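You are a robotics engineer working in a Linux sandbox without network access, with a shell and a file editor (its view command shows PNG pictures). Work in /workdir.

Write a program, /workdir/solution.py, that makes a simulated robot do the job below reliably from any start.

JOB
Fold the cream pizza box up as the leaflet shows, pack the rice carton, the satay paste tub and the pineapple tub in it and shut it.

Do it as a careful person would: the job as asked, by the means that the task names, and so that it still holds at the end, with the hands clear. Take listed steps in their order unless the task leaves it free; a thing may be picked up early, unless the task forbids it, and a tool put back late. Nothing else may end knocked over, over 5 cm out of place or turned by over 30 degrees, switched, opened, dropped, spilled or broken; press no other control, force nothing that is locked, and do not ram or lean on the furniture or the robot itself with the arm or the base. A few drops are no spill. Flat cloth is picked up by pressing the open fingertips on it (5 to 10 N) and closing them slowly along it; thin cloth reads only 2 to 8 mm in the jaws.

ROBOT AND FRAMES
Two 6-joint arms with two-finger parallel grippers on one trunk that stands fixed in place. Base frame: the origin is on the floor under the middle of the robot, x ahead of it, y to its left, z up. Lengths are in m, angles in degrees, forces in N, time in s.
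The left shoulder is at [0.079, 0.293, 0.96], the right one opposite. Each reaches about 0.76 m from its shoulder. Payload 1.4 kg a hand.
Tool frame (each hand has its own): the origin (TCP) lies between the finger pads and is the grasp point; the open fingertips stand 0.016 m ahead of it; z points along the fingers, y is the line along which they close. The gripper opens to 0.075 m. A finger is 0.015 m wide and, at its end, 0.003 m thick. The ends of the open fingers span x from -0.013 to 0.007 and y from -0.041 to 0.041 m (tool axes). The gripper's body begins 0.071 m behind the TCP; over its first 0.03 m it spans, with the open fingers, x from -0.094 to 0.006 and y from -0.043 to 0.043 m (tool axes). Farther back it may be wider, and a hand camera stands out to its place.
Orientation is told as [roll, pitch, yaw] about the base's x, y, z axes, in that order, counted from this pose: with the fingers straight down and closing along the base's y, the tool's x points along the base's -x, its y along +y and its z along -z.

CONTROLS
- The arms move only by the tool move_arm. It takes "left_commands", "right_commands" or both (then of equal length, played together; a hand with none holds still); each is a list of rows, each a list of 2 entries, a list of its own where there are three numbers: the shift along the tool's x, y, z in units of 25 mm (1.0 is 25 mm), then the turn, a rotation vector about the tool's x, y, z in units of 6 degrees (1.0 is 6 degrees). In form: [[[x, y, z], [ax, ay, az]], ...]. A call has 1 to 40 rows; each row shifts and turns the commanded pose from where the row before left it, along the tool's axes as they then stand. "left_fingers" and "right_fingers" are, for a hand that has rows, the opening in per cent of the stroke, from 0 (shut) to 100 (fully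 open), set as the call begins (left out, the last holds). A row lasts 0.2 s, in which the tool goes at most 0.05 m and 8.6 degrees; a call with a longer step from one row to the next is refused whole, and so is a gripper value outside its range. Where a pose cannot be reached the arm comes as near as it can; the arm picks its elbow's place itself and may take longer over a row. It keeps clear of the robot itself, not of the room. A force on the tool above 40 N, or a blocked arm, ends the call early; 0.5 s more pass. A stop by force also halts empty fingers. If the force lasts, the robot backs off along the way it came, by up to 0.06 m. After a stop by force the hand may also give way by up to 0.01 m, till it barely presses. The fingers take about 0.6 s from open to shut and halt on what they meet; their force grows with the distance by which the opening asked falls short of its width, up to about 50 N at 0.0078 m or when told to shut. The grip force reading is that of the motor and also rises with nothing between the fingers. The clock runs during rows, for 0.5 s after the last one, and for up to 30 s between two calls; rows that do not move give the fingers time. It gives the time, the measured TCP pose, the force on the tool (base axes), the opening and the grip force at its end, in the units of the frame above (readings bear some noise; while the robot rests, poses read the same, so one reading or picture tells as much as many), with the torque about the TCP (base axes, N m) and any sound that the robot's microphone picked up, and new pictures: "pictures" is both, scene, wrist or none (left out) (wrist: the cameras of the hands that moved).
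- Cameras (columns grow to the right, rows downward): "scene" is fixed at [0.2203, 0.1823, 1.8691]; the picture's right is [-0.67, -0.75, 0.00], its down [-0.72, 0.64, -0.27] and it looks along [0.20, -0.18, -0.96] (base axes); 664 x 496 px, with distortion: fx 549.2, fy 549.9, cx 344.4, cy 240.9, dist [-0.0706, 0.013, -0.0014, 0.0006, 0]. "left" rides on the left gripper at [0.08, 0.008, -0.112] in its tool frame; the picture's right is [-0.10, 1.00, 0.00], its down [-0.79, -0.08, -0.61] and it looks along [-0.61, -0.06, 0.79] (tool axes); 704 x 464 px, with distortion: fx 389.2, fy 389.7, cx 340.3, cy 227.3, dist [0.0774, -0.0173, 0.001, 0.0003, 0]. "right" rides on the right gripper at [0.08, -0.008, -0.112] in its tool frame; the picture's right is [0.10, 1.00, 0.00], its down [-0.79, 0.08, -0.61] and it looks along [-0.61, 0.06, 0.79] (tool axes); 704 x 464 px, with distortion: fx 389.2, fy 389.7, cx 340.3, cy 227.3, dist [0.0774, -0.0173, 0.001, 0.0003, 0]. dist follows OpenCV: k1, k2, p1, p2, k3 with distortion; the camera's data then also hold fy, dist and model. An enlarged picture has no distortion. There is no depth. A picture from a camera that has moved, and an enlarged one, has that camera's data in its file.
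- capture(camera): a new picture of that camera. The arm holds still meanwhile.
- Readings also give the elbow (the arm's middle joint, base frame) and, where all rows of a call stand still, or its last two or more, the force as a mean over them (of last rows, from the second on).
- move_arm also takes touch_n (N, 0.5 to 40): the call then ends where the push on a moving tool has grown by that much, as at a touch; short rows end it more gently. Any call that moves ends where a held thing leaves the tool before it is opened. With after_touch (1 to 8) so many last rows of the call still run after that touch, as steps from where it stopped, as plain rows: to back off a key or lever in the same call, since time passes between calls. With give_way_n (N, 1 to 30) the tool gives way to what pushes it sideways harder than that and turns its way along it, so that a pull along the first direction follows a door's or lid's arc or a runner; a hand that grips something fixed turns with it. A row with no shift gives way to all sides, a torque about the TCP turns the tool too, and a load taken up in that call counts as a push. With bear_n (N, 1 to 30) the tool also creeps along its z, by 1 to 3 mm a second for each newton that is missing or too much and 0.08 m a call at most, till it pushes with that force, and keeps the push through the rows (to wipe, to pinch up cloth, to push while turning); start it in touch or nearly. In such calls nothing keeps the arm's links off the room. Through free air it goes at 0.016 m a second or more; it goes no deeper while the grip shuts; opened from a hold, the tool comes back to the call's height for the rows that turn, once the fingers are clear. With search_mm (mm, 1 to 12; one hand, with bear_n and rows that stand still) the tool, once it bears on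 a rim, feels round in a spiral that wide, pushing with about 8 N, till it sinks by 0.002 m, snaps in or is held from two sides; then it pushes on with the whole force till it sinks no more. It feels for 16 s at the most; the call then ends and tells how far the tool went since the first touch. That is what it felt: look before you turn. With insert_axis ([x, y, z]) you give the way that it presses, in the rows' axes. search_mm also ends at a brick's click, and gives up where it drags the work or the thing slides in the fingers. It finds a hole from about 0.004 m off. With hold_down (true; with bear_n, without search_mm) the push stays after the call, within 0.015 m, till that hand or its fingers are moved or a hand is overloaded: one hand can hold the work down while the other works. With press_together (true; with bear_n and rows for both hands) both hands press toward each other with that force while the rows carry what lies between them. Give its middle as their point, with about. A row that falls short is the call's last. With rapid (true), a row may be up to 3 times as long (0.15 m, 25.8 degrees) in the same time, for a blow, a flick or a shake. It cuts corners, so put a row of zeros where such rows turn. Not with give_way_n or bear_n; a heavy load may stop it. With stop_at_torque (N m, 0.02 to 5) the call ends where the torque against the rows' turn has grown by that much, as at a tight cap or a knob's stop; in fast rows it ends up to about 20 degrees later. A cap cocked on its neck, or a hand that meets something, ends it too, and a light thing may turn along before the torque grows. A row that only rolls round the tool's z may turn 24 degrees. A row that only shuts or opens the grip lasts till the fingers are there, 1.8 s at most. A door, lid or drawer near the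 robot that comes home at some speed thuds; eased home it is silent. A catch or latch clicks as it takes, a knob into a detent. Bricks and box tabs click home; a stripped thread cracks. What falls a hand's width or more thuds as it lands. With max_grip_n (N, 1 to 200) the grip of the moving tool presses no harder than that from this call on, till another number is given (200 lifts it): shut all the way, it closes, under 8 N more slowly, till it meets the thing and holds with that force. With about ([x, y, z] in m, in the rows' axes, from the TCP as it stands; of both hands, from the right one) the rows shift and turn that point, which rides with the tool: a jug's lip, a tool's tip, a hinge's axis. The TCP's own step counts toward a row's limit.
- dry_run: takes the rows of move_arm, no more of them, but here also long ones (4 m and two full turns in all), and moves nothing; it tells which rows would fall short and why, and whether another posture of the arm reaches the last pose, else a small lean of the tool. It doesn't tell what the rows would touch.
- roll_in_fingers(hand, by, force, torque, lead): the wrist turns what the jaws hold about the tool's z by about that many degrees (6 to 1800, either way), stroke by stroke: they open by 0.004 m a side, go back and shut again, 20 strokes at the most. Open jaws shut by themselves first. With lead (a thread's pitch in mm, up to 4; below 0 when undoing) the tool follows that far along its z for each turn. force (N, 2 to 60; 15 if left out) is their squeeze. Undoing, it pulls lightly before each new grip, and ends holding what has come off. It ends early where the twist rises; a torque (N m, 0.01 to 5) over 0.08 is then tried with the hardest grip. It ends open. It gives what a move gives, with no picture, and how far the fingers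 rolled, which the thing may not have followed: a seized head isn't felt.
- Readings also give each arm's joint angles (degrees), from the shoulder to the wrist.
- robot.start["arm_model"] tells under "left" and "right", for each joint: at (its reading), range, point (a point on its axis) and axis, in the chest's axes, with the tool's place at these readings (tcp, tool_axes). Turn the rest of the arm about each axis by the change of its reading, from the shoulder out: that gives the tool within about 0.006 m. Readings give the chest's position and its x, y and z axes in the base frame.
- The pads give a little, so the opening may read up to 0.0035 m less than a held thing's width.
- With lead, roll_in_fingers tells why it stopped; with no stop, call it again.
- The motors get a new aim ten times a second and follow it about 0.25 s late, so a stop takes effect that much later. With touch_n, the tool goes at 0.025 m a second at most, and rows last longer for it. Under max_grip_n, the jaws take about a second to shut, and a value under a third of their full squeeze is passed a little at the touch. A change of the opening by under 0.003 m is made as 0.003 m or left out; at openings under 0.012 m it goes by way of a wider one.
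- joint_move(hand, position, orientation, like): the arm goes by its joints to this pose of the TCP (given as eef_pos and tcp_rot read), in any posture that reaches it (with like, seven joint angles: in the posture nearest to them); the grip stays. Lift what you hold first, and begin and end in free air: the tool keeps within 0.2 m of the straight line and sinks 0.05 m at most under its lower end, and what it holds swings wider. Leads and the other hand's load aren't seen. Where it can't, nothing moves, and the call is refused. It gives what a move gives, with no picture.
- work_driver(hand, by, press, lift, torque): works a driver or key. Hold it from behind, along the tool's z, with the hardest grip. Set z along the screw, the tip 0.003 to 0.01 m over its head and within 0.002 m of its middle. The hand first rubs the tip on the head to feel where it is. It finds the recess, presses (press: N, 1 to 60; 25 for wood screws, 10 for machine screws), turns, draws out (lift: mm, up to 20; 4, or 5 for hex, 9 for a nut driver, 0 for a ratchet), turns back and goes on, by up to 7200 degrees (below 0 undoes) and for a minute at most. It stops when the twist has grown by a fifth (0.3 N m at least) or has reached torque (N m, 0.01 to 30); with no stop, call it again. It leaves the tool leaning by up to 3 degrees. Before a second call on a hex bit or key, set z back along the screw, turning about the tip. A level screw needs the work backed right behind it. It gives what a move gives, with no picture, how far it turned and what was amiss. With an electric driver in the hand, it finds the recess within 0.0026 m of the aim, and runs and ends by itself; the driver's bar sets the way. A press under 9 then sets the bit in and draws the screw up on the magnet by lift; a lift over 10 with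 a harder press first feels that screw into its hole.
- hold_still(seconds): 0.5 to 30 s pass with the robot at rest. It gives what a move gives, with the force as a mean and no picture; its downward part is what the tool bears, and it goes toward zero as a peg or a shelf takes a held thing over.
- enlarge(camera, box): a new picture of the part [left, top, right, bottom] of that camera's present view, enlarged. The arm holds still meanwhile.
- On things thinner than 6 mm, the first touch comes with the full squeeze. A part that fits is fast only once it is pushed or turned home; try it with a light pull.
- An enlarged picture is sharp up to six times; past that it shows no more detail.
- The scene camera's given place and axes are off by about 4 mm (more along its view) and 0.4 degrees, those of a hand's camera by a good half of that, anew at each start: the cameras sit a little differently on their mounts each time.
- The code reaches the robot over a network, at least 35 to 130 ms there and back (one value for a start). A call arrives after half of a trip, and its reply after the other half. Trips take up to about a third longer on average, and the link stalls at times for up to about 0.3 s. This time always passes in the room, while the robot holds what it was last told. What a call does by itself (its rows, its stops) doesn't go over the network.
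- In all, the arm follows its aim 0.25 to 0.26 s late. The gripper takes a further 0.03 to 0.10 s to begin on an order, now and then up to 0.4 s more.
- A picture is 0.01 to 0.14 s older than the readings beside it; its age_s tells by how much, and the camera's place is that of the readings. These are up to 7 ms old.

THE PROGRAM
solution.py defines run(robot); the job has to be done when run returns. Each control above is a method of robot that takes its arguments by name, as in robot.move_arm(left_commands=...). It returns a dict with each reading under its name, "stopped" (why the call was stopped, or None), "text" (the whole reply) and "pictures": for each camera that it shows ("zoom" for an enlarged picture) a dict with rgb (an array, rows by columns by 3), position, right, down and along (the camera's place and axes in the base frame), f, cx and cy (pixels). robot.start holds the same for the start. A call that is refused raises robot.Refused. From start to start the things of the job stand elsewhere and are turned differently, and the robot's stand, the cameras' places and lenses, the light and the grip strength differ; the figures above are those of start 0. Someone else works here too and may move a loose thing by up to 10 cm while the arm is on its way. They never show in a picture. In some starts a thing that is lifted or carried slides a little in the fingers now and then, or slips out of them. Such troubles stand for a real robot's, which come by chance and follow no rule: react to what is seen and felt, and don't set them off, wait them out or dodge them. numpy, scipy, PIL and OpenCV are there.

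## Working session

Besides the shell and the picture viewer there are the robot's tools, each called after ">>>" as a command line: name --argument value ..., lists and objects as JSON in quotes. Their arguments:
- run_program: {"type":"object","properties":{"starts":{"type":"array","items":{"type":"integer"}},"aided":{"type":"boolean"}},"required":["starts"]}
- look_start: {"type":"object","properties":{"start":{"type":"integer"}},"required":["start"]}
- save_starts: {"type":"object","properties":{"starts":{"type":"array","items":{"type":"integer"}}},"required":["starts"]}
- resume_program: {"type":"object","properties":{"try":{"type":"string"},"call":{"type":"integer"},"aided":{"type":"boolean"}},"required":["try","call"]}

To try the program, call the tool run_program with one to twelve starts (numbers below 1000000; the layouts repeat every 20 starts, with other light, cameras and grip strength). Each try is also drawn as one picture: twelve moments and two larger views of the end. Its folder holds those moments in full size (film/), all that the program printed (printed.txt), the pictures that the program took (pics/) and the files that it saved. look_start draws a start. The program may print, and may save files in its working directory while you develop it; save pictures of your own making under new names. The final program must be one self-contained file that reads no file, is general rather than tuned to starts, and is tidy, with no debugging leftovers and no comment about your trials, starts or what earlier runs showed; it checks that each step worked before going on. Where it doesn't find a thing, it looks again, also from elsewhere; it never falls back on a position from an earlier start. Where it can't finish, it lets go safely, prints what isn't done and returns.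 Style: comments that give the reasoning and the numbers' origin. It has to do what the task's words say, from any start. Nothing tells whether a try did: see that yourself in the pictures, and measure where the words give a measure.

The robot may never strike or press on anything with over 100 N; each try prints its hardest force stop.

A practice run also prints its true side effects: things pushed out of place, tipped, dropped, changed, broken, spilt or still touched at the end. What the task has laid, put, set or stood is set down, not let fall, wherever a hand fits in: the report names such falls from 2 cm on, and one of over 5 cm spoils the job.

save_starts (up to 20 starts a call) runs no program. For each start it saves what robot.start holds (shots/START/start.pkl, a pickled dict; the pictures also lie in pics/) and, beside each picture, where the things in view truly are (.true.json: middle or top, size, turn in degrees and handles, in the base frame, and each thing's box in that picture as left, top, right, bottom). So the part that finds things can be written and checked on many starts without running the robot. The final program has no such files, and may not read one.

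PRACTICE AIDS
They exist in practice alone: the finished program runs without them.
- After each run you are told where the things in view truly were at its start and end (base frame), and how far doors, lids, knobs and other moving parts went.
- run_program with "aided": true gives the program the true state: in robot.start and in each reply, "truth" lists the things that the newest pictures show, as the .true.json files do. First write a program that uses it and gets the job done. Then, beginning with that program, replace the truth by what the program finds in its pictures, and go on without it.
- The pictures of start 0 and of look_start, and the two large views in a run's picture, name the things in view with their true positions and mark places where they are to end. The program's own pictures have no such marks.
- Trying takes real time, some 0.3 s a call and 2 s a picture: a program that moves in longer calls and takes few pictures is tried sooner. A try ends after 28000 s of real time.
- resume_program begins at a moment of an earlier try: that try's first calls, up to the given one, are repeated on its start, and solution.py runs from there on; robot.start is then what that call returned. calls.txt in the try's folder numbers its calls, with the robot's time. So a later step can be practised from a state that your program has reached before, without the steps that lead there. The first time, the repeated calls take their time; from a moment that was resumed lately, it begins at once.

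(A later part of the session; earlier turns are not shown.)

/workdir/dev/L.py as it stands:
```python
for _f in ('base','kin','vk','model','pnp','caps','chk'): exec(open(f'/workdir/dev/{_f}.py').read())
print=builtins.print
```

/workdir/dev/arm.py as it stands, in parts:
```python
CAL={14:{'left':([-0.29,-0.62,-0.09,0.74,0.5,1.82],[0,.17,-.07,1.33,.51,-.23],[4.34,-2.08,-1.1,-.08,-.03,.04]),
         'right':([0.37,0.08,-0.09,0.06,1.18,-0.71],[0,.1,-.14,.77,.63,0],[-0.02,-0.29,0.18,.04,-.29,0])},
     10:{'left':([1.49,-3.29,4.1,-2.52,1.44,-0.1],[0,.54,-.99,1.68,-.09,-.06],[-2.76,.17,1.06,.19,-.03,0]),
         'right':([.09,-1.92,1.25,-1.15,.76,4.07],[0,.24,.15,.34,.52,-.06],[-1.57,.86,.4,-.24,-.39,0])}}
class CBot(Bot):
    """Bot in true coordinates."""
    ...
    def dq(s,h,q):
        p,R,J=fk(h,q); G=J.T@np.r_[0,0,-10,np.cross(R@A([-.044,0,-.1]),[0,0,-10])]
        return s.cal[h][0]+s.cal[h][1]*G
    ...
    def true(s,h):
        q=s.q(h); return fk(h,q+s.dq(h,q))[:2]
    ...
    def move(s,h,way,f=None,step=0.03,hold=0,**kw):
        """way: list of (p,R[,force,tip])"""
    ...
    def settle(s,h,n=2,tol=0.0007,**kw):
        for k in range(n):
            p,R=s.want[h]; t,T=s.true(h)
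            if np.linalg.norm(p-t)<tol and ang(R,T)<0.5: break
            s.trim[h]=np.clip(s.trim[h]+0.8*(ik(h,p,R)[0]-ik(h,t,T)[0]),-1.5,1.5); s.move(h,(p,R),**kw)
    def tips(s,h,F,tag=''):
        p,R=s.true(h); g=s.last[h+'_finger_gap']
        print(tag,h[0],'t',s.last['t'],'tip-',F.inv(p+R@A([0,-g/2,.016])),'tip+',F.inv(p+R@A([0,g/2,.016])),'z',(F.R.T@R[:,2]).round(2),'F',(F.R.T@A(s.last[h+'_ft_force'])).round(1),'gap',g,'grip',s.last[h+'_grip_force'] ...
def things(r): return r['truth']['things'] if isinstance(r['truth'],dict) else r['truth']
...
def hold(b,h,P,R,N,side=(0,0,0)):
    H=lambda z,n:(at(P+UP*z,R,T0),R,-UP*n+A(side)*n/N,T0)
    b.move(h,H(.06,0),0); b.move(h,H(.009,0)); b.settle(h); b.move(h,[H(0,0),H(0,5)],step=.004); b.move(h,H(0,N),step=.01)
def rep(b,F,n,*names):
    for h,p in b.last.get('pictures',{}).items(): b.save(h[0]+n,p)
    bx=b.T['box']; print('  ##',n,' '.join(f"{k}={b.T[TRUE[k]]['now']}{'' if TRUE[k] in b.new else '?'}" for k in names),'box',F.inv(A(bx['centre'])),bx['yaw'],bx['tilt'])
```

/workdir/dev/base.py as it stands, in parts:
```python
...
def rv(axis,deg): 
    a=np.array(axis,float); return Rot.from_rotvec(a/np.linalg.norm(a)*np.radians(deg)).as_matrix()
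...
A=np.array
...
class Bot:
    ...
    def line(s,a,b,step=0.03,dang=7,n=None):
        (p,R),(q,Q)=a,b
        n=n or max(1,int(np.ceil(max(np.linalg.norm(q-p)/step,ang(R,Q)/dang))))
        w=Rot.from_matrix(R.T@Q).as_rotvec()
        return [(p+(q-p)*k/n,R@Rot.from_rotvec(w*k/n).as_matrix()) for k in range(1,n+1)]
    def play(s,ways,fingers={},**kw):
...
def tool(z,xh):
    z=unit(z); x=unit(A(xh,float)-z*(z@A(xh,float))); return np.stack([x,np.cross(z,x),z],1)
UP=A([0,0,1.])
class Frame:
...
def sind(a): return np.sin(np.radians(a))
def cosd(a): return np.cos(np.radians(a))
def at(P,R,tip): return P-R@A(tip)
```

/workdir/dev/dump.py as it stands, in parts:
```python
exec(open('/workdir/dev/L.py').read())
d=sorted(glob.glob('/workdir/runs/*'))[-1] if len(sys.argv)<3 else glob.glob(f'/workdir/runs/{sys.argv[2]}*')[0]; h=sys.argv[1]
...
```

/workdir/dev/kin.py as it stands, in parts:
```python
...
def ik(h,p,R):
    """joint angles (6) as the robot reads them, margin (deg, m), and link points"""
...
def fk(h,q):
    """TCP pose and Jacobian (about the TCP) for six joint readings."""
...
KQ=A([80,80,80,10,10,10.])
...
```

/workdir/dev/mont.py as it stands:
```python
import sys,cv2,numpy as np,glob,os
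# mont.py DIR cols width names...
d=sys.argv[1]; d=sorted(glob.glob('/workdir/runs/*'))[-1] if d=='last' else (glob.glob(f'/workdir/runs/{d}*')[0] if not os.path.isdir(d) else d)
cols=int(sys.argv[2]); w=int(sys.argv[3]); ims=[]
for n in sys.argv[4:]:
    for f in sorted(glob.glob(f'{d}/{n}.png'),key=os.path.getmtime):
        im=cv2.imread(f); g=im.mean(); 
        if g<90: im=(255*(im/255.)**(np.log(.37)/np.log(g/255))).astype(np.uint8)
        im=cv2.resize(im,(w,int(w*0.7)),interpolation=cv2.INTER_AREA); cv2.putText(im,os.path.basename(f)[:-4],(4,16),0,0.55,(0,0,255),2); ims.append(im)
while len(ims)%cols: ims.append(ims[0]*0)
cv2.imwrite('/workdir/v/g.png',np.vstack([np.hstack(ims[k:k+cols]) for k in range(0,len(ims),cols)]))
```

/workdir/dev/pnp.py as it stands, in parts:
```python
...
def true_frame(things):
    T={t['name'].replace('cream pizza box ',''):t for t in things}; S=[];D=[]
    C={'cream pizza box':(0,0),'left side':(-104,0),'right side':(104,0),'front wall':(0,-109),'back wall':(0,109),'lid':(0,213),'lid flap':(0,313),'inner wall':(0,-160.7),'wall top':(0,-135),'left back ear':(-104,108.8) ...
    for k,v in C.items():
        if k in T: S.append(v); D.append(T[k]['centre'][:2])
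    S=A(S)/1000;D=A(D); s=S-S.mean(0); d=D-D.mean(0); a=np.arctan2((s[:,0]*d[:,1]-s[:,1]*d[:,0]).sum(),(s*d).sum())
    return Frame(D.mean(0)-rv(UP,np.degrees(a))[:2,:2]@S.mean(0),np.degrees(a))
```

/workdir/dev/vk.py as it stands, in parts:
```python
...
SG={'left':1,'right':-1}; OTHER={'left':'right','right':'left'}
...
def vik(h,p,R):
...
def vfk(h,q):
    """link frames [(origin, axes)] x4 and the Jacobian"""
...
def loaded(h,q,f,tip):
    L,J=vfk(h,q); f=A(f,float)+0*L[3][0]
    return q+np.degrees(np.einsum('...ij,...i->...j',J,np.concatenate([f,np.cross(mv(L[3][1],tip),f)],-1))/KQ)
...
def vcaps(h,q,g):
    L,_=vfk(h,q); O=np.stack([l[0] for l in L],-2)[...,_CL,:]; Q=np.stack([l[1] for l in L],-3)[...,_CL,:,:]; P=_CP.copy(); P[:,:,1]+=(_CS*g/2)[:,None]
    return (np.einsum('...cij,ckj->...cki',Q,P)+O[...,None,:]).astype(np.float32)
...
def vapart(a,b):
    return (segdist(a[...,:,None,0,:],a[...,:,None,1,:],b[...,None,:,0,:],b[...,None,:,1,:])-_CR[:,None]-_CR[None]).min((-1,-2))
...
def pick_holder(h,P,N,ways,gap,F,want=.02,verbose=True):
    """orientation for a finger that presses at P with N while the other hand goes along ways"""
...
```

```bash
cd /workdir; cat > /tmp/t.py <<'EOF'
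exec(open('/workdir/dev/L.py').read())
import re,collections,glob
o=pickle.load(open(sorted(glob.glob('runs/*/dry.pkl'))[-1],'rb'))
print(collections.Counter(re.sub(r'[\d.]+','#',x[1].split('(')[-1])[:60] for x in o))
D=[]
for P,t in o:
    m=re.search(r"\(row (\d+): the arm would meet the robot's body; short by ([\d.]+) m and ([\d.]+)",t)
    if m and int(m[1])>1: k=int(m[1])-1; D.append((P[k][0]+[float(m[2]),0,0],P[k][1],1))
    elif 'every' in t: D.append((*P[-1],0))
q=vik('right',A([d[0] for d in D]),A([d[1] for d in D]))[0]; C=vcaps('right',q,.075); B=A([d[2] for d in D]); print(len(B),B.sum())
pts=C[:,:,None,0]+(C[:,:,None,1]-C[:,:,None,0])*np.linspace(0,1,9)[:,None]
def dist(x,full=False):
    lo=A([-1,-x[3],x[1]]); hi=A([x[0],x[3],x[2]]); e=np.maximum(lo-pts,pts-hi)
    d=(np.linalg.norm(np.maximum(e,0),axis=-1)+np.minimum(e.max(-1),0)).min(-1)-_CR-x[4]
    return d if full else d.min(-1)
f=lambda x:np.where(B==1,dist(x),np.minimum(dist(x),0))*1000
r=least_squares(f,[.13,.82,.86,.4,.005],loss='soft_l1',f_scale=3,x_scale=.01); print(r.x); d=dist(r.x)*1000
print(np.percentile(d[B==1],[1,5,25,50,75,95,99]).round(1),np.percentile(d[B==0],[0,1,5]))
k=dist(r.x,True).argmin(1)
for c in np.unique(k[B==1]): print(c,((k==c)&(B==1)).sum(),np.percentile(d[(k==c)&(B==1)],[10,50,90]).round(0))
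for i in np.where((B==1)&(d>12))[0][:20]: print(D[i][0].round(2),q[i].round(0),k[i],d[i].round(0))
EOF
python3 /tmp/t.py
```

```text
Counter({"row #: the arm would meet the robot's body; short by # m and": 607, 'every row is in reach': 93})
700 607
[ 0.2075  0.7333  0.9113  0.4777 -0.0498]
[-7.2 -5.6 -2.8 -0.2  3.  19.7 42. ] [-5.5638 -4.6459 -3.3709]
3 4 [-10.  -4.   3.]
4 1 [-2. -2. -2.]
5 2 [ 6.  8. 10.]
10 3 [2. 6. 7.]
11 102 [-6. -2.  9.]
12 53 [ 1.  3. 12.]
13 2 [-0.  5. 10.]
14 79 [-6. -4.  7.]
15 1 [-6. -6. -6.]
16 38 [-3.  0. 14.]
17 61 [-4.  3. 20.]
18 15 [-1.  2.  5.]
19 140 [-4.  0.  7.]
20 38 [-5. -2.  1.]
21 68 [-3. -0.  3.]
[ 0.26 -0.24  0.9 ] [  5. -35. 153.  28.  73.  -9.] 11 59.0
[ 0.24 -0.29  0.86] [-16. -43. 164.  27.  62. -27.] 11 17.0
[ 0.22 -0.2   0.91] [ 10. -20. 139.  49.  63.  -8.] 17 45.0
[ 0.2  -0.17  0.85] [ 15.  -7. 147.  33.  55. -10.] 21 16.0
[ 0.2  -0.25  0.87] [ 43. -47. 160.  46. 124.  54.] 16 17.0
[ 0.2  -0.25  0.89] [-19.   5. 137.  60.  57.   5.] 16 13.0
[ 0.22 -0.25  0.89] [-24.   8. 137.  58.  49.  -1.] 14 18.0
[ 0.26 -0.2   0.89] [ 19. -37. 157.  21.  79.   4.] 11 47.0
[ 0.15 -0.2   0.91] [ -4. -34. 153.  70.  36. -95.] 11 25.0
[ 0.13 -0.22  0.91] [ 70. -22. 141.  67.  96. -27.] 17 24.0
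[ 0.21 -0.28  0.9 ] [ -4. -15. 136.  58.  78.   3.] 16 40.0
[ 0.17 -0.2   0.91] [ 23. -49. 151.  58.  61. -69.] 17 20.0
[ 0.19 -0.2   0.91] [ 31. -21. 137.  56.  85.   9.] 17 32.0
[ 0.15 -0.34  0.89] [ -48.    1.  136.   84.   63. -111.] 12 13.0
[ 0.24 -0.21  0.92] [-19.  -7. 148.  39.  30.  10.] 14 37.0
[ 0.19 -0.23  0.9 ] [ 29. -17. 137.  59.  89. -11.] 17 19.0
[ 0.21 -0.34  0.87] [ -4. -12. 143.  48.  98. -10.] 21 34.0
[ 0.22 -0.25  0.83] [  0. -16. 156.  27.  69. -15.] 19 20.0
[ 0.13 -0.23  0.91] [ 31. -35. 144.  67.  89.  28.] 12 29.0
[ 0.23 -0.3   0.87] [ 16.  -8. 139.  49. 111.  13.] 19 53.0
```

```bash
cd /workdir
cat >> dev/vk.py <<'EOF'
def body_gap(h,C):
    P=C[...,3:,:,:]; r=_CR[3:,None]
    plate=np.hypot(np.maximum(P[...,0]-.163,0),np.maximum(P[...,2]-.865,0))-r
    post=np.hypot(np.maximum(np.hypot(P[...,0]-.06,abs(P[...,1])-.3)-.125,0),np.maximum(P[...,2]-1.0,0))-r
    return np.minimum(plate,post).min((-1,-2))
EOF
cat > /tmp/t.py <<'EOF'
exec(open('/workdir/dev/L.py').read())
for c in ((.385,.036),(.42,.1),(.42,.2)):
 F=Frame(c,-4)
 for sx in (-1,1):
  for az in (50,70,90,110,130):
   s=f'{c} {sx} {az}'
   for cam in (1,-1):
    d=F.R@A([cosd(az),sind(az),0]); R=tool(d*sind(55)-UP*cosd(55),np.cross(UP,d)*cam); p=at(F.P(sx*113,-100,3),R,[0,-cam*.0375,.015])
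    q,m=vik('right',p,R); s+=f' | {q.round(0)} m {m:.0f} body {body_gap("right",vcaps("right",q,.075))*1000:.0f}'
   print(s)
EOF
python3 /tmp/t.py
```

```text
(0.385, 0.036) -1 50 | [ 39.  38. 167. -80.  85.  86.] m 8 body -12 | [ 65.  37. 165. -75. 105. -79.] m 10 body -25
(0.385, 0.036) -1 70 | [ 30.  34. 160. -63.  61.  67.] m 15 body -12 | [ 52.  39. 169. -82.  79. -98.] m 6 body -23
(0.385, 0.036) -1 90 | [ 25.  32. 147. -35.  44.  45.] m 28 body -12 | [  38.   32.  165.  -62.   53. -122.] m -4 body -0
(0.385, 0.036) -1 110 | [ 25.  36. 129.   1.  36.  16.] m 34 body 23 | [  29.   28.  152.  -18.   37. -158.] m -40 body 8
(0.385, 0.036) -1 130 | [ 28.  46. 108.  38.  36. -14.] m 34 body 66 | [ 25.  36. 131.  28.  36. 162.] m -44 body 22
(0.385, 0.036) 1 50 | [ 16.  46. 119. -36.  66.  72.] m 46 body 182 | [  28.   42.  129.  -45.   76. -100.] m 18 body 170
(0.385, 0.036) 1 70 | [ 13.  50. 105. -15.  49.  52.] m 47 body 190 | [  21.   42.  125.  -32.   55. -120.] m -2 body 197
(0.385, 0.036) 1 90 | [12. 59. 81. 18. 38. 26.] m 35 body 213 | [  15.   45.  111.   -2.   39. -148.] m -30 body 225
(0.385, 0.036) 1 110 | [13. 80. 36. 68. 35. -5.] m 4 body 243 | [ 13.  57.  85.  44.  35. 174.] m -56 body 233
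(0.385, 0.036) 1 130 | [ 16.  91.  14. 101.  40. -33.] m -23 body 222 | [ 12.  77.  44.  89.  42. 142.] m -24 body 247
(0.42, 0.1) -1 50 | [ 45.  37. 152. -64.  90.  90.] m 23 body -9 | [ 64.  37. 148. -59. 105. -79.] m 27 body -16
(0.42, 0.1) -1 70 | [ 37.  37. 145. -54.  67.  73.] m 30 body -1 | [ 55.  36. 153. -64.  81. -97.] m 21 body 10
(0.42, 0.1) -1 90 | [ 33.  38. 133. -32.  49.  53.] m 42 body 22 | [  44.   35.  150.  -52.   57. -117.] m 1 body 35
(0.42, 0.1) -1 110 | [ 32.  43. 115.   0.  38.  26.] m 36 body 58 | [  37.   34.  139.  -19.   40. -147.] m -29 body 43
(0.42, 0.1) -1 130 | [33. 54. 91. 39. 35. -5.] m 33 body 101 | [ 33.  41. 118.  26.  35. 174.] m -56 body 57
(0.42, 0.1) 1 50 | [ 23.  52. 103. -28.  71.  76.] m 42 body 217 | [ 34.  49. 112. -35.  80. -97.] m 21 body 205
(0.42, 0.1) 1 70 | [ 19.  58.  89. -11.  53.  59.] m 42 body 225 | [  27.   49.  109.  -26.   59. -115.] m 3 body 232
(0.42, 0.1) 1 90 | [18. 69. 62. 21. 41. 35.] m 18 body 248 | [  22.   53.   97.   -1.   43. -139.] m -21 body 260
(0.42, 0.1) 1 110 | [19. 91. 14. 72. 35.  4.] m -13 body 253 | [  19.   65.   68.   43.   35. -175.] m -57 body 268
(0.42, 0.1) 1 130 | [ 20.  91.  14.  96.  38. -26.] m -42 body 228 | [ 18.  91.  14.  98.  39. 150.] m -32 body 259
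(0.42, 0.2) -1 50 | [ 57.  41. 133. -48.  99.  97.] m 21 body -9 | [ 71.  44. 125. -41. 110. -75.] m 43 body -16
(0.42, 0.2) -1 70 | [ 50.  43. 128. -45.  77.  81.] m 37 body -1 | [ 64.  42. 132. -49.  89. -91.] m 27 body 11
(0.42, 0.2) -1 90 | [ 45.  46. 118. -30.  58.  64.] m 54 body 22 | [  57.   41.  132.  -44.   66. -108.] m 10 body 35
(0.42, 0.2) -1 110 | [ 43.  51. 100.  -5.  43.  42.] m 41 body 58 | [  50.   41.  124.  -24.   47. -131.] m -13 body 43
(0.42, 0.2) -1 130 | [43. 62. 73. 34. 36. 13.] m 27 body 101 | [  45.   47.  106.   15.   36. -165.] m -47 body 57
(0.42, 0.2) 1 50 | [ 33.  59.  88. -22.  80.  83.] m 35 body 217 | [ 44.  58.  92. -25.  88. -91.] m 27 body 206
(0.42, 0.2) 1 70 | [30. 65. 73. -8. 61. 67.] m 27 body 225 | [  38.   57.   92.  -21.   68. -107.] m 11 body 233
(0.42, 0.2) 1 90 | [28. 79. 41. 23. 46. 47.] m 6 body 248 | [  33.   60.   83.   -3.   49. -127.] m -9 body 260
(0.42, 0.2) 1 110 | [27. 91. 14. 59. 37. 19.] m -22 body 234 | [  29.   71.   55.   36.   37. -158.] m -40 body 268
(0.42, 0.2) 1 130 | [ 29.  91.  14.  86.  36. -13.] m -53 body 209 | [ 28.  91.  14.  87.  36. 166.] m -48 body 239
```

```bash
cd /workdir; cat > /tmp/t.py <<'EOF'
exec(open('/workdir/dev/L.py').read())
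for c in ((.385,.036),(.40,.15)):
 F=Frame(c,-4)
 for far in ('left','right'):
  for y in (-40,0,40):
   for lean in (0,15,30):
    s=f'{c} {far} y{y} l{lean}'; Q={}
    for h in SG:
     sx=1 if h==far else -1; cam=F.ey*SG[h]
     R=rv(np.cross(UP,cam),lean)@tool(-sx*F.ex*sind(4)-UP*cosd(4),cam); tip=[0,np.sign(R[:,1]@F.ex*sx)*.0375,.015]
     Q[h]=[]
     for a in (0,45):
      p=at(F.P(sx*(81.5+45*cosd(a)),y,1+45*sind(a)),R,tip); q,m=vik(h,p,R); qc=loaded(h,q,-sx*F.ex*14,tip); Q[h]+=[vcaps(h,q,.075),vcaps(h,qc,.075)]
      if a==0: s+=f' | {h} {q.round(0)} m {m:.0f} off {np.linalg.norm(vfk(h,qc)[0][3][0]-p)*1000:.0f}'
    print(s,(vapart(A(Q['left']),A(Q['right']))*1000).round())
EOF
python3 /tmp/t.py
```

```text
(0.385, 0.036) left y-40 l0 | left [ 40.  86.  14.  83.  88. -54.] m -8 off 113 | right [ 57.  45.  95.  38.  94. -29.] m 50 off 85 [-51. -65. -66. -54.]
(0.385, 0.036) left y-40 l15 | left [ 36.  70.  44.  61.  75. -58.] m 7 off 108 | right [ 54.  35. 113.  17.  85. -31.] m 62 off 95 [ 44. -31.  26. -30.]
(0.385, 0.036) left y-40 l30 | left [ 31.  61.  65.  44.  62. -61.] m 20 off 113 | right [ 49.  29. 129.  -4.  76. -33.] m 46 off 103 [ 55. -32.  29. -26.]
(0.385, 0.036) left y0 l0 | left [ 37.  80.  26.  78.  88. -57.] m 1 off 98 | right [ 60.  52.  82.  45.  94. -26.] m 35 off 85 [-38. -57. -38. -52.]
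(0.385, 0.036) left y0 l15 | left [ 32.  64.  57.  56.  75. -62.] m 14 off 111 | right [ 57.  40. 103.  22.  86. -28.] m 59 off 94 [ 52. -30.  26. -18.]
(0.385, 0.036) left y0 l30 | left [ 27.  57.  71.  43.  61. -66.] m 26 off 115 | right [ 53.  34. 120.  -1.  78. -29.] m 55 off 101 [ 55. -29.  29. -23.]
(0.385, 0.036) left y40 l0 | left [ 33.  69.  48.  67.  88. -61.] m 9 off 102 | right [ 62.  60.  66.  53.  94. -24.] m 21 off 87 [ -9. -42. -17. -49.]
(0.385, 0.036) left y40 l15 | left [ 28.  59.  66.  53.  75. -66.] m 21 off 113 | right [ 59.  46.  91.  27.  87. -26.] m 45 off 94 [ 53. -28.  26. -20.]
(0.385, 0.036) left y40 l30 | left [ 22.  55.  76.  43.  60. -71.] m 30 off 116 | right [ 56.  39. 110.   3.  79. -26.] m 65 off 100 [ 55. -26.  29. -20.]
(0.385, 0.036) right y-40 l0 | left [ 57.  43.  98.  36.  93. -37.] m 52 off 93 | right [ 38.  86.  14.  83.  87. -48.] m -4 off 103 [ 14. -31.  -4. -35.]
(0.385, 0.036) right y-40 l15 | left [ 53.  34. 114.  18.  83. -40.] m 61 off 106 | right [ 34.  65.  55.  54.  76. -52.] m 13 off 107 [ 53. -29.  26. -31.]
(0.385, 0.036) right y-40 l30 | left [ 47.  29. 128.  -1.  72. -42.] m 47 off 115 | right [ 29.  56.  75.  35.  63. -54.] m 29 off 113 [ 55. -25.  29. -23.]
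(0.385, 0.036) right y0 l0 | left [ 54.  38. 108.  31.  93. -40.] m 57 off 96 | right [ 41.  86.  14.  83.  87. -45.] m -15 off 125 [ 19. -37.  -0. -40.]
(0.385, 0.036) right y0 l15 | left [ 48.  30. 122.  15.  82. -44.] m 53 off 110 | right [ 37.  75.  34.  64.  76. -48.] m 3 off 105 [ 53. -29.  26. -45.]
(0.385, 0.036) right y0 l30 | left [ 42.  26. 134.  -2.  69. -47.] m 41 off 120 | right [ 33.  61.  65.  38.  64. -50.] m 20 off 112 [ 55. -28.  29. -28.]
(0.385, 0.036) right y40 l0 | left [ 49.  33. 117.  27.  93. -45.] m 58 off 101 | right [ 44.  86.  14.  83.  87. -42.] m -26 off 150 [  9. -42.   1. -44.]
(0.385, 0.036) right y40 l15 | left [ 43.  26. 129.  13.  81. -49.] m 46 off 117 | right [ 40.  85.  14.  73.  76. -45.] m -7 off 117 [ 40. -39.  19. -55.]
(0.385, 0.036) right y40 l30 | left [ 35.  22. 139.  -2.  67. -53.] m 36 off 126 | right [ 37.  68.  52.  43.  65. -47.] m 11 off 111 [ 55. -30.  29. -34.]
(0.4, 0.15) left y-40 l0 | left [ 29.  66.  55.  64.  88. -65.] m 13 off 105 | right [ 63.  71.  44.  64.  94. -23.] m 7 off 90 [  6. -28.  -2. -36.]
(0.4, 0.15) left y-40 l15 | left [ 24.  58.  68.  53.  75. -71.] m 23 off 115 | right [ 60.  53.  78.  33.  87. -25.] m 32 off 96 [ 50. -25.  26. -23.]
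(0.4, 0.15) left y-40 l30 | left [ 18.  55.  76.  46.  60. -76.] m 30 off 116 | right [ 57.  44. 100.   7.  80. -25.] m 56 off 102 [ 55. -23.  29. -17.]
(0.4, 0.15) left y0 l0 | left [ 25.  61.  63.  59.  89. -69.] m 19 off 108 | right [ 64.  86.  14.  79.  94. -22.] m -8 off 86 [ 36. -22.  20. -20.]
(0.4, 0.15) left y0 l15 | left [ 19.  56.  73.  52.  74. -76.] m 27 off 117 | right [ 62.  62.  61.  42.  88. -23.] m 17 off 99 [ 50. -21.  26. -28.]
(0.4, 0.15) left y0 l30 | left [ 13.  54.  78.  47.  60. -82.] m 31 off 116 | right [ 60.  50.  88.  13.  81. -23.] m 42 off 104 [ 55. -21.  29. -14.]
(0.4, 0.15) left y40 l0 | left [ 20.  58.  70.  56.  89. -74.] m 24 off 111 | right [ 66.  86.  14.  79.  94. -20.] m -23 off 90 [ 47. -17.  32. -14.]
(0.4, 0.15) left y40 l15 | left [ 14.  54.  76.  51.  75. -81.] m 29 off 119 | right [ 64.  76.  32.  56.  88. -21.] m 3 off 103 [ 48. -16.  27. -32.]
(0.4, 0.15) left y40 l30 | left [  8.  54.  78.  50.  60. -88.] m 30 off 116 | right [ 62.  57.  74.  20.  82. -21.] m 28 off 107 [ 55. -18.  29. -19.]
(0.4, 0.15) right y-40 l0 | left [ 44.  30. 122.  25.  93. -50.] m 53 off 107 | right [ 45.  86.  14.  82.  87. -41.] m -39 off 177 [ -4. -47.  -2. -47.]
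(0.4, 0.15) right y-40 l15 | left [ 37.  24. 132.  12.  80. -55.] m 43 off 124 | right [ 42.  86.  14.  72.  77. -43.] m -19 off 142 [ 22. -44.   1. -55.]
(0.4, 0.15) right y-40 l30 | left [ 28.  21. 140.   1.  65. -61.] m 35 off 132 | right [ 39.  83.  20.  58.  66. -44.] m 0 off 110 [ 55. -31.  29. -35.]
(0.4, 0.15) right y0 l0 | left [ 38.  27. 128.  22.  92. -56.] m 47 off 114 | right [ 48.  86.  14.  82.  87. -38.] m -51 off 204 [ -2. -51. -18. -54.]
(0.4, 0.15) right y0 l15 | left [ 30.  21. 137.  12.  78. -62.] m 38 off 131 | right [ 45.  86.  14.  72.  77. -41.] m -30 off 166 [  6. -43.  -2. -53.]
(0.4, 0.15) right y0 l30 | left [ 20.  20. 143.   4.  63. -69.] m 32 off 136 | right [ 42.  87.  14.  60.  67. -41.] m -10 off 130 [ 38. -30.  17. -31.]
(0.4, 0.15) right y40 l0 | left [ 32.  24. 134.  19.  92. -62.] m 41 off 122 | right [ 50.  87.  14.  82.  87. -36.] m -64 off 232 [-21. -53. -36. -54.]
(0.4, 0.15) right y40 l15 | left [ 22.  19. 140.  12.  77. -70.] m 35 off 137 | right [ 47.  86.  14.  71.  77. -38.] m -42 off 192 [ -3. -27.  -4. -32.]
(0.4, 0.15) right y40 l30 | left [ 11.  19. 143.   9.  61. -79.] m 32 off 138 | right [ 44.  87.  14.  59.  67. -39.] m -21 off 153 [ 22. -32.   1. -29.]
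```

```bash
cd /workdir; cat > dev/e14.py <<'EOF'
def run(robot):
    b=CBot(robot,CAL[14]); F=true_frame(things(robot.start)); h='right'
    def Re(t,az=90): d=F.R@A([cosd(az),sind(az),0]); return tool(d*sind(t)-UP*cosd(t),np.cross(UP,d))
    tip2=[0,-.0375,.015]
    def E(t,y,z,fy=0,fz=0,x=103,az=90,fx=0): R=Re(t,az); return at(F.P(x,-y,z),R,tip2),R,F.ey*fy+UP*fz+F.ex*fx,tip2
    arc=[E(4+10,83.5+58.5*cosd(a),1+58.5*sind(a),3.5*cosd(a)+1.5*sind(a),-3.5*sind(a)+1.5*cosd(a)) for a in (10,20,30,40,45)]
    up=[E(55,72,1+35*sind(a),3,4*cosd(a),x=81.5+35*cosd(a),fx=-4*sind(a)) for a in (10,20,30,45,60)]
    P=F.P(0,25,3); hold(b,'left',P,pick_holder('left',P,20,arc+up,.075,F),20); b.tips('left',F)
    t=14; f=3.5
    b.move(h,[E(t,170,90),E(t,148,30)],100)
    b.move(h,E(t,148,12)); b.settle(h,3)
    b.move(h,[E(t,148,1),E(t,148,1,0,-2)],step=.003)
    b.move(h,E(t,142,.5,f,-2),step=.004)
    b.move(h,arc,step=.05,pictures='wrist'); rep(b,F,'ea','side+','fear+')
    b.move(h,[E(20,170,70),E(55,155,40,x=113)],pictures='wrist'); rep(b,F,'ez','side+','fear+')
    b.move(h,E(55,150,5,x=113)); b.settle(h,3); b.tips(h,F)
    b.move(h,E(55,120,3.5,x=113),step=.01); b.tips(h,F)
    b.move(h,E(55,105,2.5,0,-1,x=113),step=.01,pictures='wrist'); b.tips(h,F); rep(b,F,'in','side+','fear+')
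    for y,fy in ((90,2),(83,4),(76,4)):
        b.move(h,E(55,y,2.5,fy,0,x=113),step=.006,pictures='wrist'); b.tips(h,F); rep(b,F,f'in{y}','side+','fear+')
    for a,w in enumerate(up):
        b.move(h,w,step=.006,pictures='wrist'); b.tips(h,F); rep(b,F,f'up{a}','side+','fear+')
    b.move(h,[E(55,72,20,x=140),E(55,120,60,x=140)],pictures='wrist'); rep(b,F,'rel','side+','fear+')
EOF
dev/mk e14
```

```text
(no output)
```

>>> run_program --starts '[14]' --aided true

```text
start 14: the program ran to its end; ended at 41 s after 29 calls; force stops 0; side effects: kit box is still touched; picture: runs/032_start14/film.png
truly, at the start (base frame, m): cream pizza box middle [0.385, 0.036, 0.742], turned -4.0 degrees; rice carton middle [0.541, -0.269, 0.764], turned -99.0 degrees; cream pizza box inside top [0.385, 0.038, 0.743], turned -4.0 degrees; satay paste tub middle [0.37, -0.243, 0.765], turned -99.0 degrees; pineapple tub middle [0.454, -0.256, 0.765], turned -99.0 degrees; cream pizza box left side middle [0.281, 0.043, 0.742], turned to -0.0 degrees (shut 90.0, open 0.0); cream pizza box left back ear middle [0.288, 0.151, 0.742], turned to -0.0 degrees (shut 90.0, open 0.0); rice kit board middle [0.454, -0.256, 0.744], turned -99.0 degrees; cream pizza box back wall middle [0.392, 0.145, 0.742], turned to -0.0 degrees (shut 90.0, open 0.0); cream pizza box inner wall middle [0.374, -0.124, 0.742], turned to 0.0 degrees (shut 90.0, open 0.0); cream pizza box wall top middle [0.376, -0.099, 0.742], turned to 0.0 degrees (shut 90.0, open 0.0); cream pizza box left front ear middle [0.274, -0.069, 0.742], turned to -0.0 degrees (shut 90.0, open 0.0); cream pizza box front wall middle [0.377, -0.073, 0.742], turned to -0.0 degrees (shut 90.0, open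 0.0); cream pizza box right side middle [0.489, 0.029, 0.742], turned to -0.0 degrees (shut 90.0, open 0.0); cream pizza box left lid wing middle [0.305, 0.258, 0.741], turned to 0.0 degrees (shut 90.0, open 0.0); cream pizza box right back ear middle [0.496, 0.137, 0.742], turned to -0.0 degrees (shut 90.0, open 0.0)
truly, at the end (base frame, m): cream pizza box middle [0.384, 0.039, 0.741], turned -3.0 degrees; rice carton middle [0.541, -0.269, 0.764], turned -99.0 degrees; cream pizza box inside top [0.384, 0.041, 0.743], turned -3.0 degrees; satay paste tub middle [0.37, -0.243, 0.765], turned -99.0 degrees; pineapple tub middle [0.454, -0.256, 0.765], turned -99.0 degrees; cream pizza box back wall middle [0.39, 0.148, 0.741], turned to 0.1 degrees (shut 90.0, open 0.0); cream pizza box right front ear middle [0.481, -0.077, 0.75], turned to 17.0 degrees (shut 90.0, open 0.0); cream pizza box right side middle [0.488, 0.033, 0.742], turned to 0.7 degrees (shut 90.0, open 0.0); cream pizza box left side middle [0.28, 0.045, 0.742], turned to 0.1 degrees (shut 90.0, open 0.0); cream pizza box right back ear middle [0.494, 0.142, 0.742], turned to 0.1 degrees (shut 90.0, open 0.0); cream pizza box front wall middle [0.377, -0.07, 0.742], turned to 0.1 degrees (shut 90.0, open 0.0); cream pizza box left back ear middle [0.286, 0.154, 0.742], turned to 0.2 degrees (shut 90.0, open 0.0); cream pizza box wall top middle [0.376, -0.096, 0.742], turned to -0.0 degrees (shut 90.0, open 0.0); cream pizza box left front ear middle [0.273, -0.066, 0.742], turned to -0.0 degrees (shut 90.0, open 0.0); cream pizza box inner wall middle [0.374, -0.121, 0.742], turned to -0.0 degrees (shut 90.0, open 0.0); cream pizza box lid middle [0.396, 0.252, 0.742], turned to -0.1 degrees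 (shut 90.0, open 0.0)
truly, parts that move: cream pizza box left side turns from 90 (shut) to 0 (open) degrees: -0 at the start, -0 to 0.1 on the way, 0.1 at the end; cream pizza box left back ear turns from 90 (shut) to 0 (open) degrees: -0 at the start, -0 to 0.2 on the way, 0.2 at the end; cream pizza box back wall turns from 90 (shut) to 0 (open) degrees: -0 at the start, -0 to 0.1 on the way, 0.1 at the end; cream pizza box inner wall turns from 90 (shut) to 0 (open) degrees: 0 at the start, 0 to 0 on the way, -0 at the end; cream pizza box wall top turns from 90 (shut) to 0 (open) degrees: 0 at the start, 0 to 0 on the way, -0 at the end; cream pizza box left front ear turns from 90 (shut) to 0 (open) degrees: -0 at the start, -0 to -0 on the way, -0 at the end; cream pizza box front wall turns from 90 (shut) to 0 (open) degrees: -0 at the start, -0 to 0.1 on the way, 0.1 at the end; cream pizza box right side turns from 90 (shut) to 0 (open) degrees: -0 at the start, -0 to 11.2 on the way, 0.7 at the end
```

```bash
cd /workdir; dev/lg; python3 dev/mont.py last 4 400 'r*'
```

```text
holder [ 10.   0. 260.] clear 22 off 59
 l t 9.7 tip- [-0.1 26.9  0.9] tip+ [-0.1 26.9  0.9] z [-0.18  0.01 -0.98] F [ 0.8  0.7 21.9] gap 0.0 grip 38.1
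  ## ea side+=0.0 fear+=40.5 box [0.1 0.2 1. ] -4.0 0
  ## ez side+=0.1 fear+=15.2 box [0.1 0.2 1. ] -4.0 0
 r t 26.7 tip- [ 112.9 -149.2    4.2] tip+ [ 112.6 -106.2   65.6] z [-0.    0.82 -0.57] F [-0.   0.1  0.2] gap 0.075 grip 0.1
 r t 27.9 tip- [ 112. -119.    4.] tip+ [111.8 -76.2  65.6] z [-0.    0.82 -0.57] F [-0.1 -0.  -0.7] gap 0.075 grip 0.0
 r t 28.9 tip- [ 110.1 -108.8   -1.2] tip+ [110.9 -65.3  59.9] z [-0.    0.81 -0.58] F [-1.7 -0.   0.2] gap 0.075 grip 0.0
  ## in side+=0.1 fear+=20.7 box [0.1 0.2 1. ] -4.0 0
 r t 30.7 tip- [110.8 -87.5   1.4] tip+ [110.7 -44.9  63.1] z [-0.01  0.82 -0.57] F [ 3.3 -1.3 -1.5] gap 0.075 grip 0.0
  ## in90 side+=1.0 fear+=32.7 box [0.1 0.2 1. ] -4.0 0
 r t 32.0 tip- [109.5 -82.8   0.4] tip+ [109.8 -40.   62. ] z [-0.01  0.82 -0.57] F [ 1.3 -4.9 -1.2] gap 0.075 grip 0.5
  ## in83 side+=1.6 fear+=35.0 box [0.1 0.2 1. ] -4.0 0
 r t 33.0 tip- [110.1 -81.1  -0.4] tip+ [111.6 -37.7  60.7] z [-0.    0.82 -0.58] F [-2.1 -5.9  1.1] gap 0.075 grip 0.3
  ## in76 side+=2.9 fear+=35.5 box [0.1 0.2 1. ] -4.0 0
 r t 34.5 tip- [112.5 -77.    2.8] tip+ [113.8 -33.4  63.8] z [-0.01  0.81 -0.58] F [ 2.2 -4.5 -5.6] gap 0.075 grip 0.1
  ## up0 side+=7.2 fear+=36.8 box [1.1 1.2 1. ] -3.0 0
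 r t 35.6 tip- [112.4 -76.9   2.8] tip+ [113.4 -33.3  63.8] z [-0.    0.81 -0.58] F [ 2.3 -4.3 -4.4] gap 0.075 grip 0.5
  ## up1 side+=6.9 fear+=36.7 box [1.  2.2 1. ] -3.0 0
 r t 36.6 tip- [112.1 -77.1   3.5] tip+ [112.1 -32.5  63.8] z [ 0.   0.8 -0.6] F [ 4.  -3.3 -6.1] gap 0.075 grip 0.1
  ## up2 side+=7.6 fear+=37.8 box [1.  2.2 1. ] -3.0 0
 r t 37.7 tip- [109.9 -77.7   5.7] tip+ [108.8 -32.4  65.4] z [ 0.02  0.8  -0.6 ] F [ 7.8 -3.  -7.3] gap 0.075 grip 0.6
  ## up3 side+=11.2 fear+=38.6 box [1.  2.2 1. ] -3.0 0
 r t 38.8 tip- [101.7 -81.1   6.2] tip+ [101.  -34.7  65.1] z [ 0.02  0.79 -0.62] F [ 4.2 -2.7 -6.9] gap 0.075 grip 0.0
  ## up4 side+=10.9 fear+=39.6 box [-3.  2.  1.] -4.0 0
  ## rel side+=0.7 fear+=17.0 box [-1.   3.1  1. ] -3.0 0
```

```bash
cd /workdir; python3 - <<'EOF'
s=open('dev/arm.py').read()
s=s.replace("    def tips(s,","""    def servo(s,h,way,tip,tol=.003,n=3,fmax=14,each=None,gain=.8,**kw):
        off=ik(h,*s.cmd[h])[0]+s.dq(h,s.q(h))-ik(h,*s.true(h))[0]
        for i,(p,R) in enumerate(w[:2] for w in way):
            q=ik(h,p,R)[0]
            for k in range(n):
                s.play({h:s.line(s.cmd[h],fk(h,q-s.dq(h,q)+off)[:2],.02)},**kw)
                if s.last['stopped'] or 'out of reach' in s.last['text']: raise SystemError('short')
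                t,T=s.true(h); e=np.linalg.norm(t+T@A(tip)-p-R@A(tip))
                new=off+gain*(q-ik(h,t,T)[0]); f=np.linalg.lstsq(fk(h,q)[2].T,KQ*np.radians(new),rcond=None)[0][:3]
                off=new*min(1,fmax/np.linalg.norm(f))
                if e<tol: break
            if each: each(i,k)
    def tips(s,""")
open('dev/arm.py','w').write(s)
EOF
cat > dev/e16.py <<'EOF'
def run(robot):
    b=CBot(robot,CAL[14]); F=true_frame(things(robot.start)); h='right'
    def Re(t,az=90): d=F.R@A([cosd(az),sind(az),0]); return tool(d*sind(t)-UP*cosd(t),np.cross(UP,d))
    tip2=[0,-.0375,.015]
    def E(t,y,z,fy=0,fz=0,x=103,az=90,fx=0): R=Re(t,az); return at(F.P(x,-y,z),R,tip2),R,F.ey*fy+UP*fz+F.ex*fx,tip2
    arc=[E(4+10,83.5+58.5*cosd(a),1+58.5*sind(a),3.5*cosd(a)+1.5*sind(a),-3.5*sind(a)+1.5*cosd(a)) for a in (10,20,30,40,45)]
    def U(a,r=39,y=68,n=0): o=2+6*sind(a); return E(55,y,1.5+r*sind(a)-o*cosd(a),0,n*cosd(a),x=81.5+r*cosd(a)+o*sind(a),fx=-n*sind(a))
    angs=list(range(10,171,10))
    P=F.P(15,5,3); hold(b,'left',P,pick_holder('left',P,24,arc+[U(a,n=8) for a in (10,50,90)],.075,F),24); b.tips('left',F)
    t=14; f=3.5
    b.move(h,[E(t,170,90),E(t,148,30)],100)
    b.move(h,E(t,148,12)); b.settle(h,3)
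    b.move(h,[E(t,148,1),E(t,148,1,0,-2)],step=.003)
    b.move(h,E(t,142,.5,f,-2),step=.004)
    b.move(h,arc,step=.05,pictures='wrist'); rep(b,F,'ea','side+','fear+')
    b.move(h,[E(20,170,70),E(55,155,40,x=118)],pictures='wrist'); rep(b,F,'ez','side+','fear+')
    b.move(h,E(55,150,5,x=118)); b.settle(h,3)
    b.move(h,E(55,120,3.5,x=118),step=.01)
    b.move(h,E(55,105,2.5,0,-1,x=118),step=.01)
    b.move(h,E(55,78,2.5,3.5,0,x=118),step=.006,pictures='wrist'); b.tips(h,F); rep(b,F,f'in','side+','fear+')
    def each(i,k): b.tips(h,F,f'{angs[i]} {k}'); rep(b,F,f'up{angs[i]}','side+','fear+')
    b.servo(h,[U(a,y=72) for a in angs[:9]],tip2,each=each,pictures='wrist')
    b.move(h,[E(55,72,30,x=130),E(55,120,60,x=140)],pictures='wrist'); rep(b,F,'rel','side+','fear+')
EOF
dev/mk e16
```

```text
(no output)
```

>>> run_program --starts '[14]' --aided true

```text
start 14: the program ran to its end; ended at 51 s after 42 calls; force stops 0; side effects: kit box is still touched; picture: runs/033_start14/film.png
truly, at the start (base frame, m): cream pizza box middle [0.385, 0.036, 0.742], turned -4.0 degrees; rice carton middle [0.541, -0.269, 0.764], turned -99.0 degrees; cream pizza box inside top [0.385, 0.038, 0.743], turned -4.0 degrees; satay paste tub middle [0.37, -0.243, 0.765], turned -99.0 degrees; pineapple tub middle [0.454, -0.256, 0.765], turned -99.0 degrees; cream pizza box left side middle [0.281, 0.043, 0.742], turned to -0.0 degrees (shut 90.0, open 0.0); cream pizza box left back ear middle [0.288, 0.151, 0.742], turned to -0.0 degrees (shut 90.0, open 0.0); rice kit board middle [0.454, -0.256, 0.744], turned -99.0 degrees; cream pizza box back wall middle [0.392, 0.145, 0.742], turned to -0.0 degrees (shut 90.0, open 0.0); cream pizza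 box inner wall middle [0.374, -0.124, 0.742], turned to 0.0 degrees (shut 90.0, open 0.0); cream pizza box wall top middle [0.376, -0.099, 0.742], turned to 0.0 degrees (shut 90.0, open 0.0); cream pizza box left front ear middle [0.274, -0.069, 0.742], turned to -0.0 degrees (shut 90.0, open 0.0); cream pizza box front wall middle [0.377, -0.073, 0.742], turned to -0.0 degrees (shut 90.0, open 0.0); cream pizza box right side middle [0.489, 0.029, 0.742], turned to -0.0 degrees (shut 90.0, open 0.0); cream pizza box left lid wing middle [0.305, 0.258, 0.741], turned to 0.0 degrees (shut 90.0, open 0.0); cream pizza box right back ear middle [0.496, 0.137, 0.742], turned to -0.0 degrees (shut 90.0, open 0.0)
truly, at the end (base frame, m): cream pizza box middle [0.387, 0.038, 0.741], turned -2.0 degrees; rice carton middle [0.541, -0.269, 0.764], turned -99.0 degrees; cream pizza box inside top [0.387, 0.04, 0.743], turned -2.0 degrees; satay paste tub middle [0.37, -0.243, 0.765], turned -99.0 degrees; pineapple tub middle [0.454, -0.256, 0.765], turned -99.0 degrees; cream pizza box right front ear middle [0.479, -0.076, 0.76], turned to 18.9 degrees (shut 90.0, open 0.0); cream pizza box right side middle [0.488, 0.034, 0.752], turned to 27.9 degrees (shut 90.0, open 0.0); cream pizza box back wall middle [0.391, 0.147, 0.741], turned to 0.1 degrees (shut 90.0, open 0.0); cream pizza box front wall middle [0.382, -0.071, 0.742], turned to 0.0 degrees (shut 90.0, open 0.0); cream pizza box left side middle [0.283, 0.042, 0.742], turned to 0.1 degrees (shut 90.0, open 0.0); cream pizza box right back ear middle [0.492, 0.142, 0.752], turned to 0.1 degrees (shut 90.0, open 0.0); cream pizza box wall top middle [0.381, -0.097, 0.742], turned to -0.0 degrees (shut 90.0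, open 0.0); cream pizza box left back ear middle [0.287, 0.151, 0.742], turned to 0.1 degrees (shut 90.0, open 0.0); cream pizza box inner wall middle [0.38, -0.122, 0.742], turned to -0.0 degrees (shut 90.0, open 0.0); cream pizza box left front ear middle [0.278, -0.069, 0.742], turned to -0.0 degrees (shut 90.0, open 0.0); rice kit board middle [0.454, -0.256, 0.744], turned -99.0 degrees
truly, parts that move: cream pizza box left side turns from 90 (shut) to 0 (open) degrees: -0 at the start, -0 to 0.1 on the way, 0.1 at the end; cream pizza box left back ear turns from 90 (shut) to 0 (open) degrees: -0 at the start, -0 to 0.1 on the way, 0.1 at the end; cream pizza box back wall turns from 90 (shut) to 0 (open) degrees: -0 at the start, -0 to 0.1 on the way, 0.1 at the end; cream pizza box inner wall turns from 90 (shut) to 0 (open) degrees: 0 at the start, 0 to 0 on the way, -0 at the end; cream pizza box wall top turns from 90 (shut) to 0 (open) degrees: 0 at the start, 0 to 0 on the way, -0 at the end; cream pizza box left front ear turns from 90 (shut) to 0 (open) degrees: -0 at the start, -0 to -0 on the way, -0 at the end; cream pizza box front wall turns from 90 (shut) to 0 (open) degrees: -0 at the start, -0 to -0 on the way, 0 at the end; cream pizza box right side turns from 90 (shut) to 0 (open) degrees: -0 at the start, -0 to 53.4 on the way, 27.9 at the end
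```

```bash
cd /workdir; dev/lg; python3 dev/mont.py last 4 400 'r*'
```

```text
holder [ 10.  60. 240.] clear 20 off 87
 l t 9.8 tip- [13.9  8.1  0.4] tip+ [13.9  8.1  0.4] z [-0.09 -0.14 -0.99] F [-0.3  0.2 24.9] gap 0.0 grip 37.8
  ## ea side+=0.0 fear+=44.2 box [0.1 0.2 1. ] -4.0 0
  ## ez side+=0.1 fear+=17.3 box [0.1 0.2 1. ] -4.0 0
 r t 31.5 tip- [115.6 -81.4  -0.1] tip+ [116.3 -38.2  61.2] z [-0.    0.82 -0.58] F [ 0.9 -4.1 -0.2] gap 0.075 grip 0.0
  ## in side+=2.8 fear+=35.4 box [0.1 0.2 1. ] -4.0 0
10 2 r t 34.1 tip- [121.7 -71.8   1.1] tip+ [121.5 -28.2  62.2] z [ 0.01  0.81 -0.58] F [ 2.4 -4.3 -3.1] gap 0.075 grip 0.1
  ## up10 side+=7.6 fear+=36.9 box [2.  2.3 1. ] -2.0 0
20 2 r t 36.6 tip- [121.4 -71.8   4.1] tip+ [120.6 -27.8  64.9] z [ 0.01  0.81 -0.59] F [ 2.9 -2.7 -5.2] gap 0.075 grip 0.1
  ## up20 side+=11.3 fear+=37.5 box [2.  2.3 1. ] -2.0 0
30 2 r t 39.2 tip- [119.9 -72.9   9.1] tip+ [119.1 -28.9  69.8] z [ 0.01  0.81 -0.59] F [ 4.4 -0.4 -7.4] gap 0.075 grip 0.2
  ## up30 side+=20.7 fear+=37.1 box [2.  2.3 1. ] -2.0 0
40 2 r t 41.7 tip- [115.6 -74.1  18.8] tip+ [115.5 -30.3  79.7] z [ 0.    0.81 -0.58] F [ 3.7 -2.5 -8.4] gap 0.075 grip 0.1
  ## up40 side+=37.7 fear+=33.0 box [2.  2.3 1. ] -2.0 0
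50 0 r t 42.6 tip- [111.6 -73.8  26.8] tip+ [112.1 -30.3  87.9] z [ 0.    0.81 -0.58] F [ 4.2 -2.8 -5.9] gap 0.075 grip 0.3
  ## up50 side+=53.4 fear+=26.2 box [2.  2.3 1. ] -2.0 0
60 2 r t 45.5 tip- [106.6 -64.8  43.4] tip+ [105.6 -23.2 105.8] z [-0.    0.83 -0.56] F [-0.7  0.2 -0.3] gap 0.075 grip 0.0
  ## up60 side+=27.9 fear+=18.9 box [2.  2.3 1. ] -2.0 0
70 0 r t 46.4 tip- [102.1 -70.4  35.7] tip+ [101.8 -27.5  97.1] z [-0.    0.82 -0.57] F [ 3.2  1.2 -0.8] gap 0.075 grip 0.0
  ## up70 side+=27.9 fear+=18.9 box [2.  2.3 1. ] -2.0 0
80 1 r t 48.1 tip- [ 96.5 -71.4  36.5] tip+ [ 96.4 -28.3  98. ] z [ 0.    0.82 -0.57] F [ 3.   0.3 -0.4] gap 0.075 grip 0.1
  ## up80 side+=27.9 fear+=18.9 box [2.  2.3 1. ] -2.0 0
90 0 r t 49.0 tip- [ 90.6 -71.8  41.5] tip+ [ 90.3 -28.9 103. ] z [ 0.    0.82 -0.57] F [ 3.4  0.5 -0.7] gap 0.075 grip 0.0
  ## up90 side+=27.9 fear+=18.9 box [2.  2.3 1. ] -2.0 0
  ## rel side+=27.9 fear+=18.9 box [2.  2.3 1. ] -2.0 0
```

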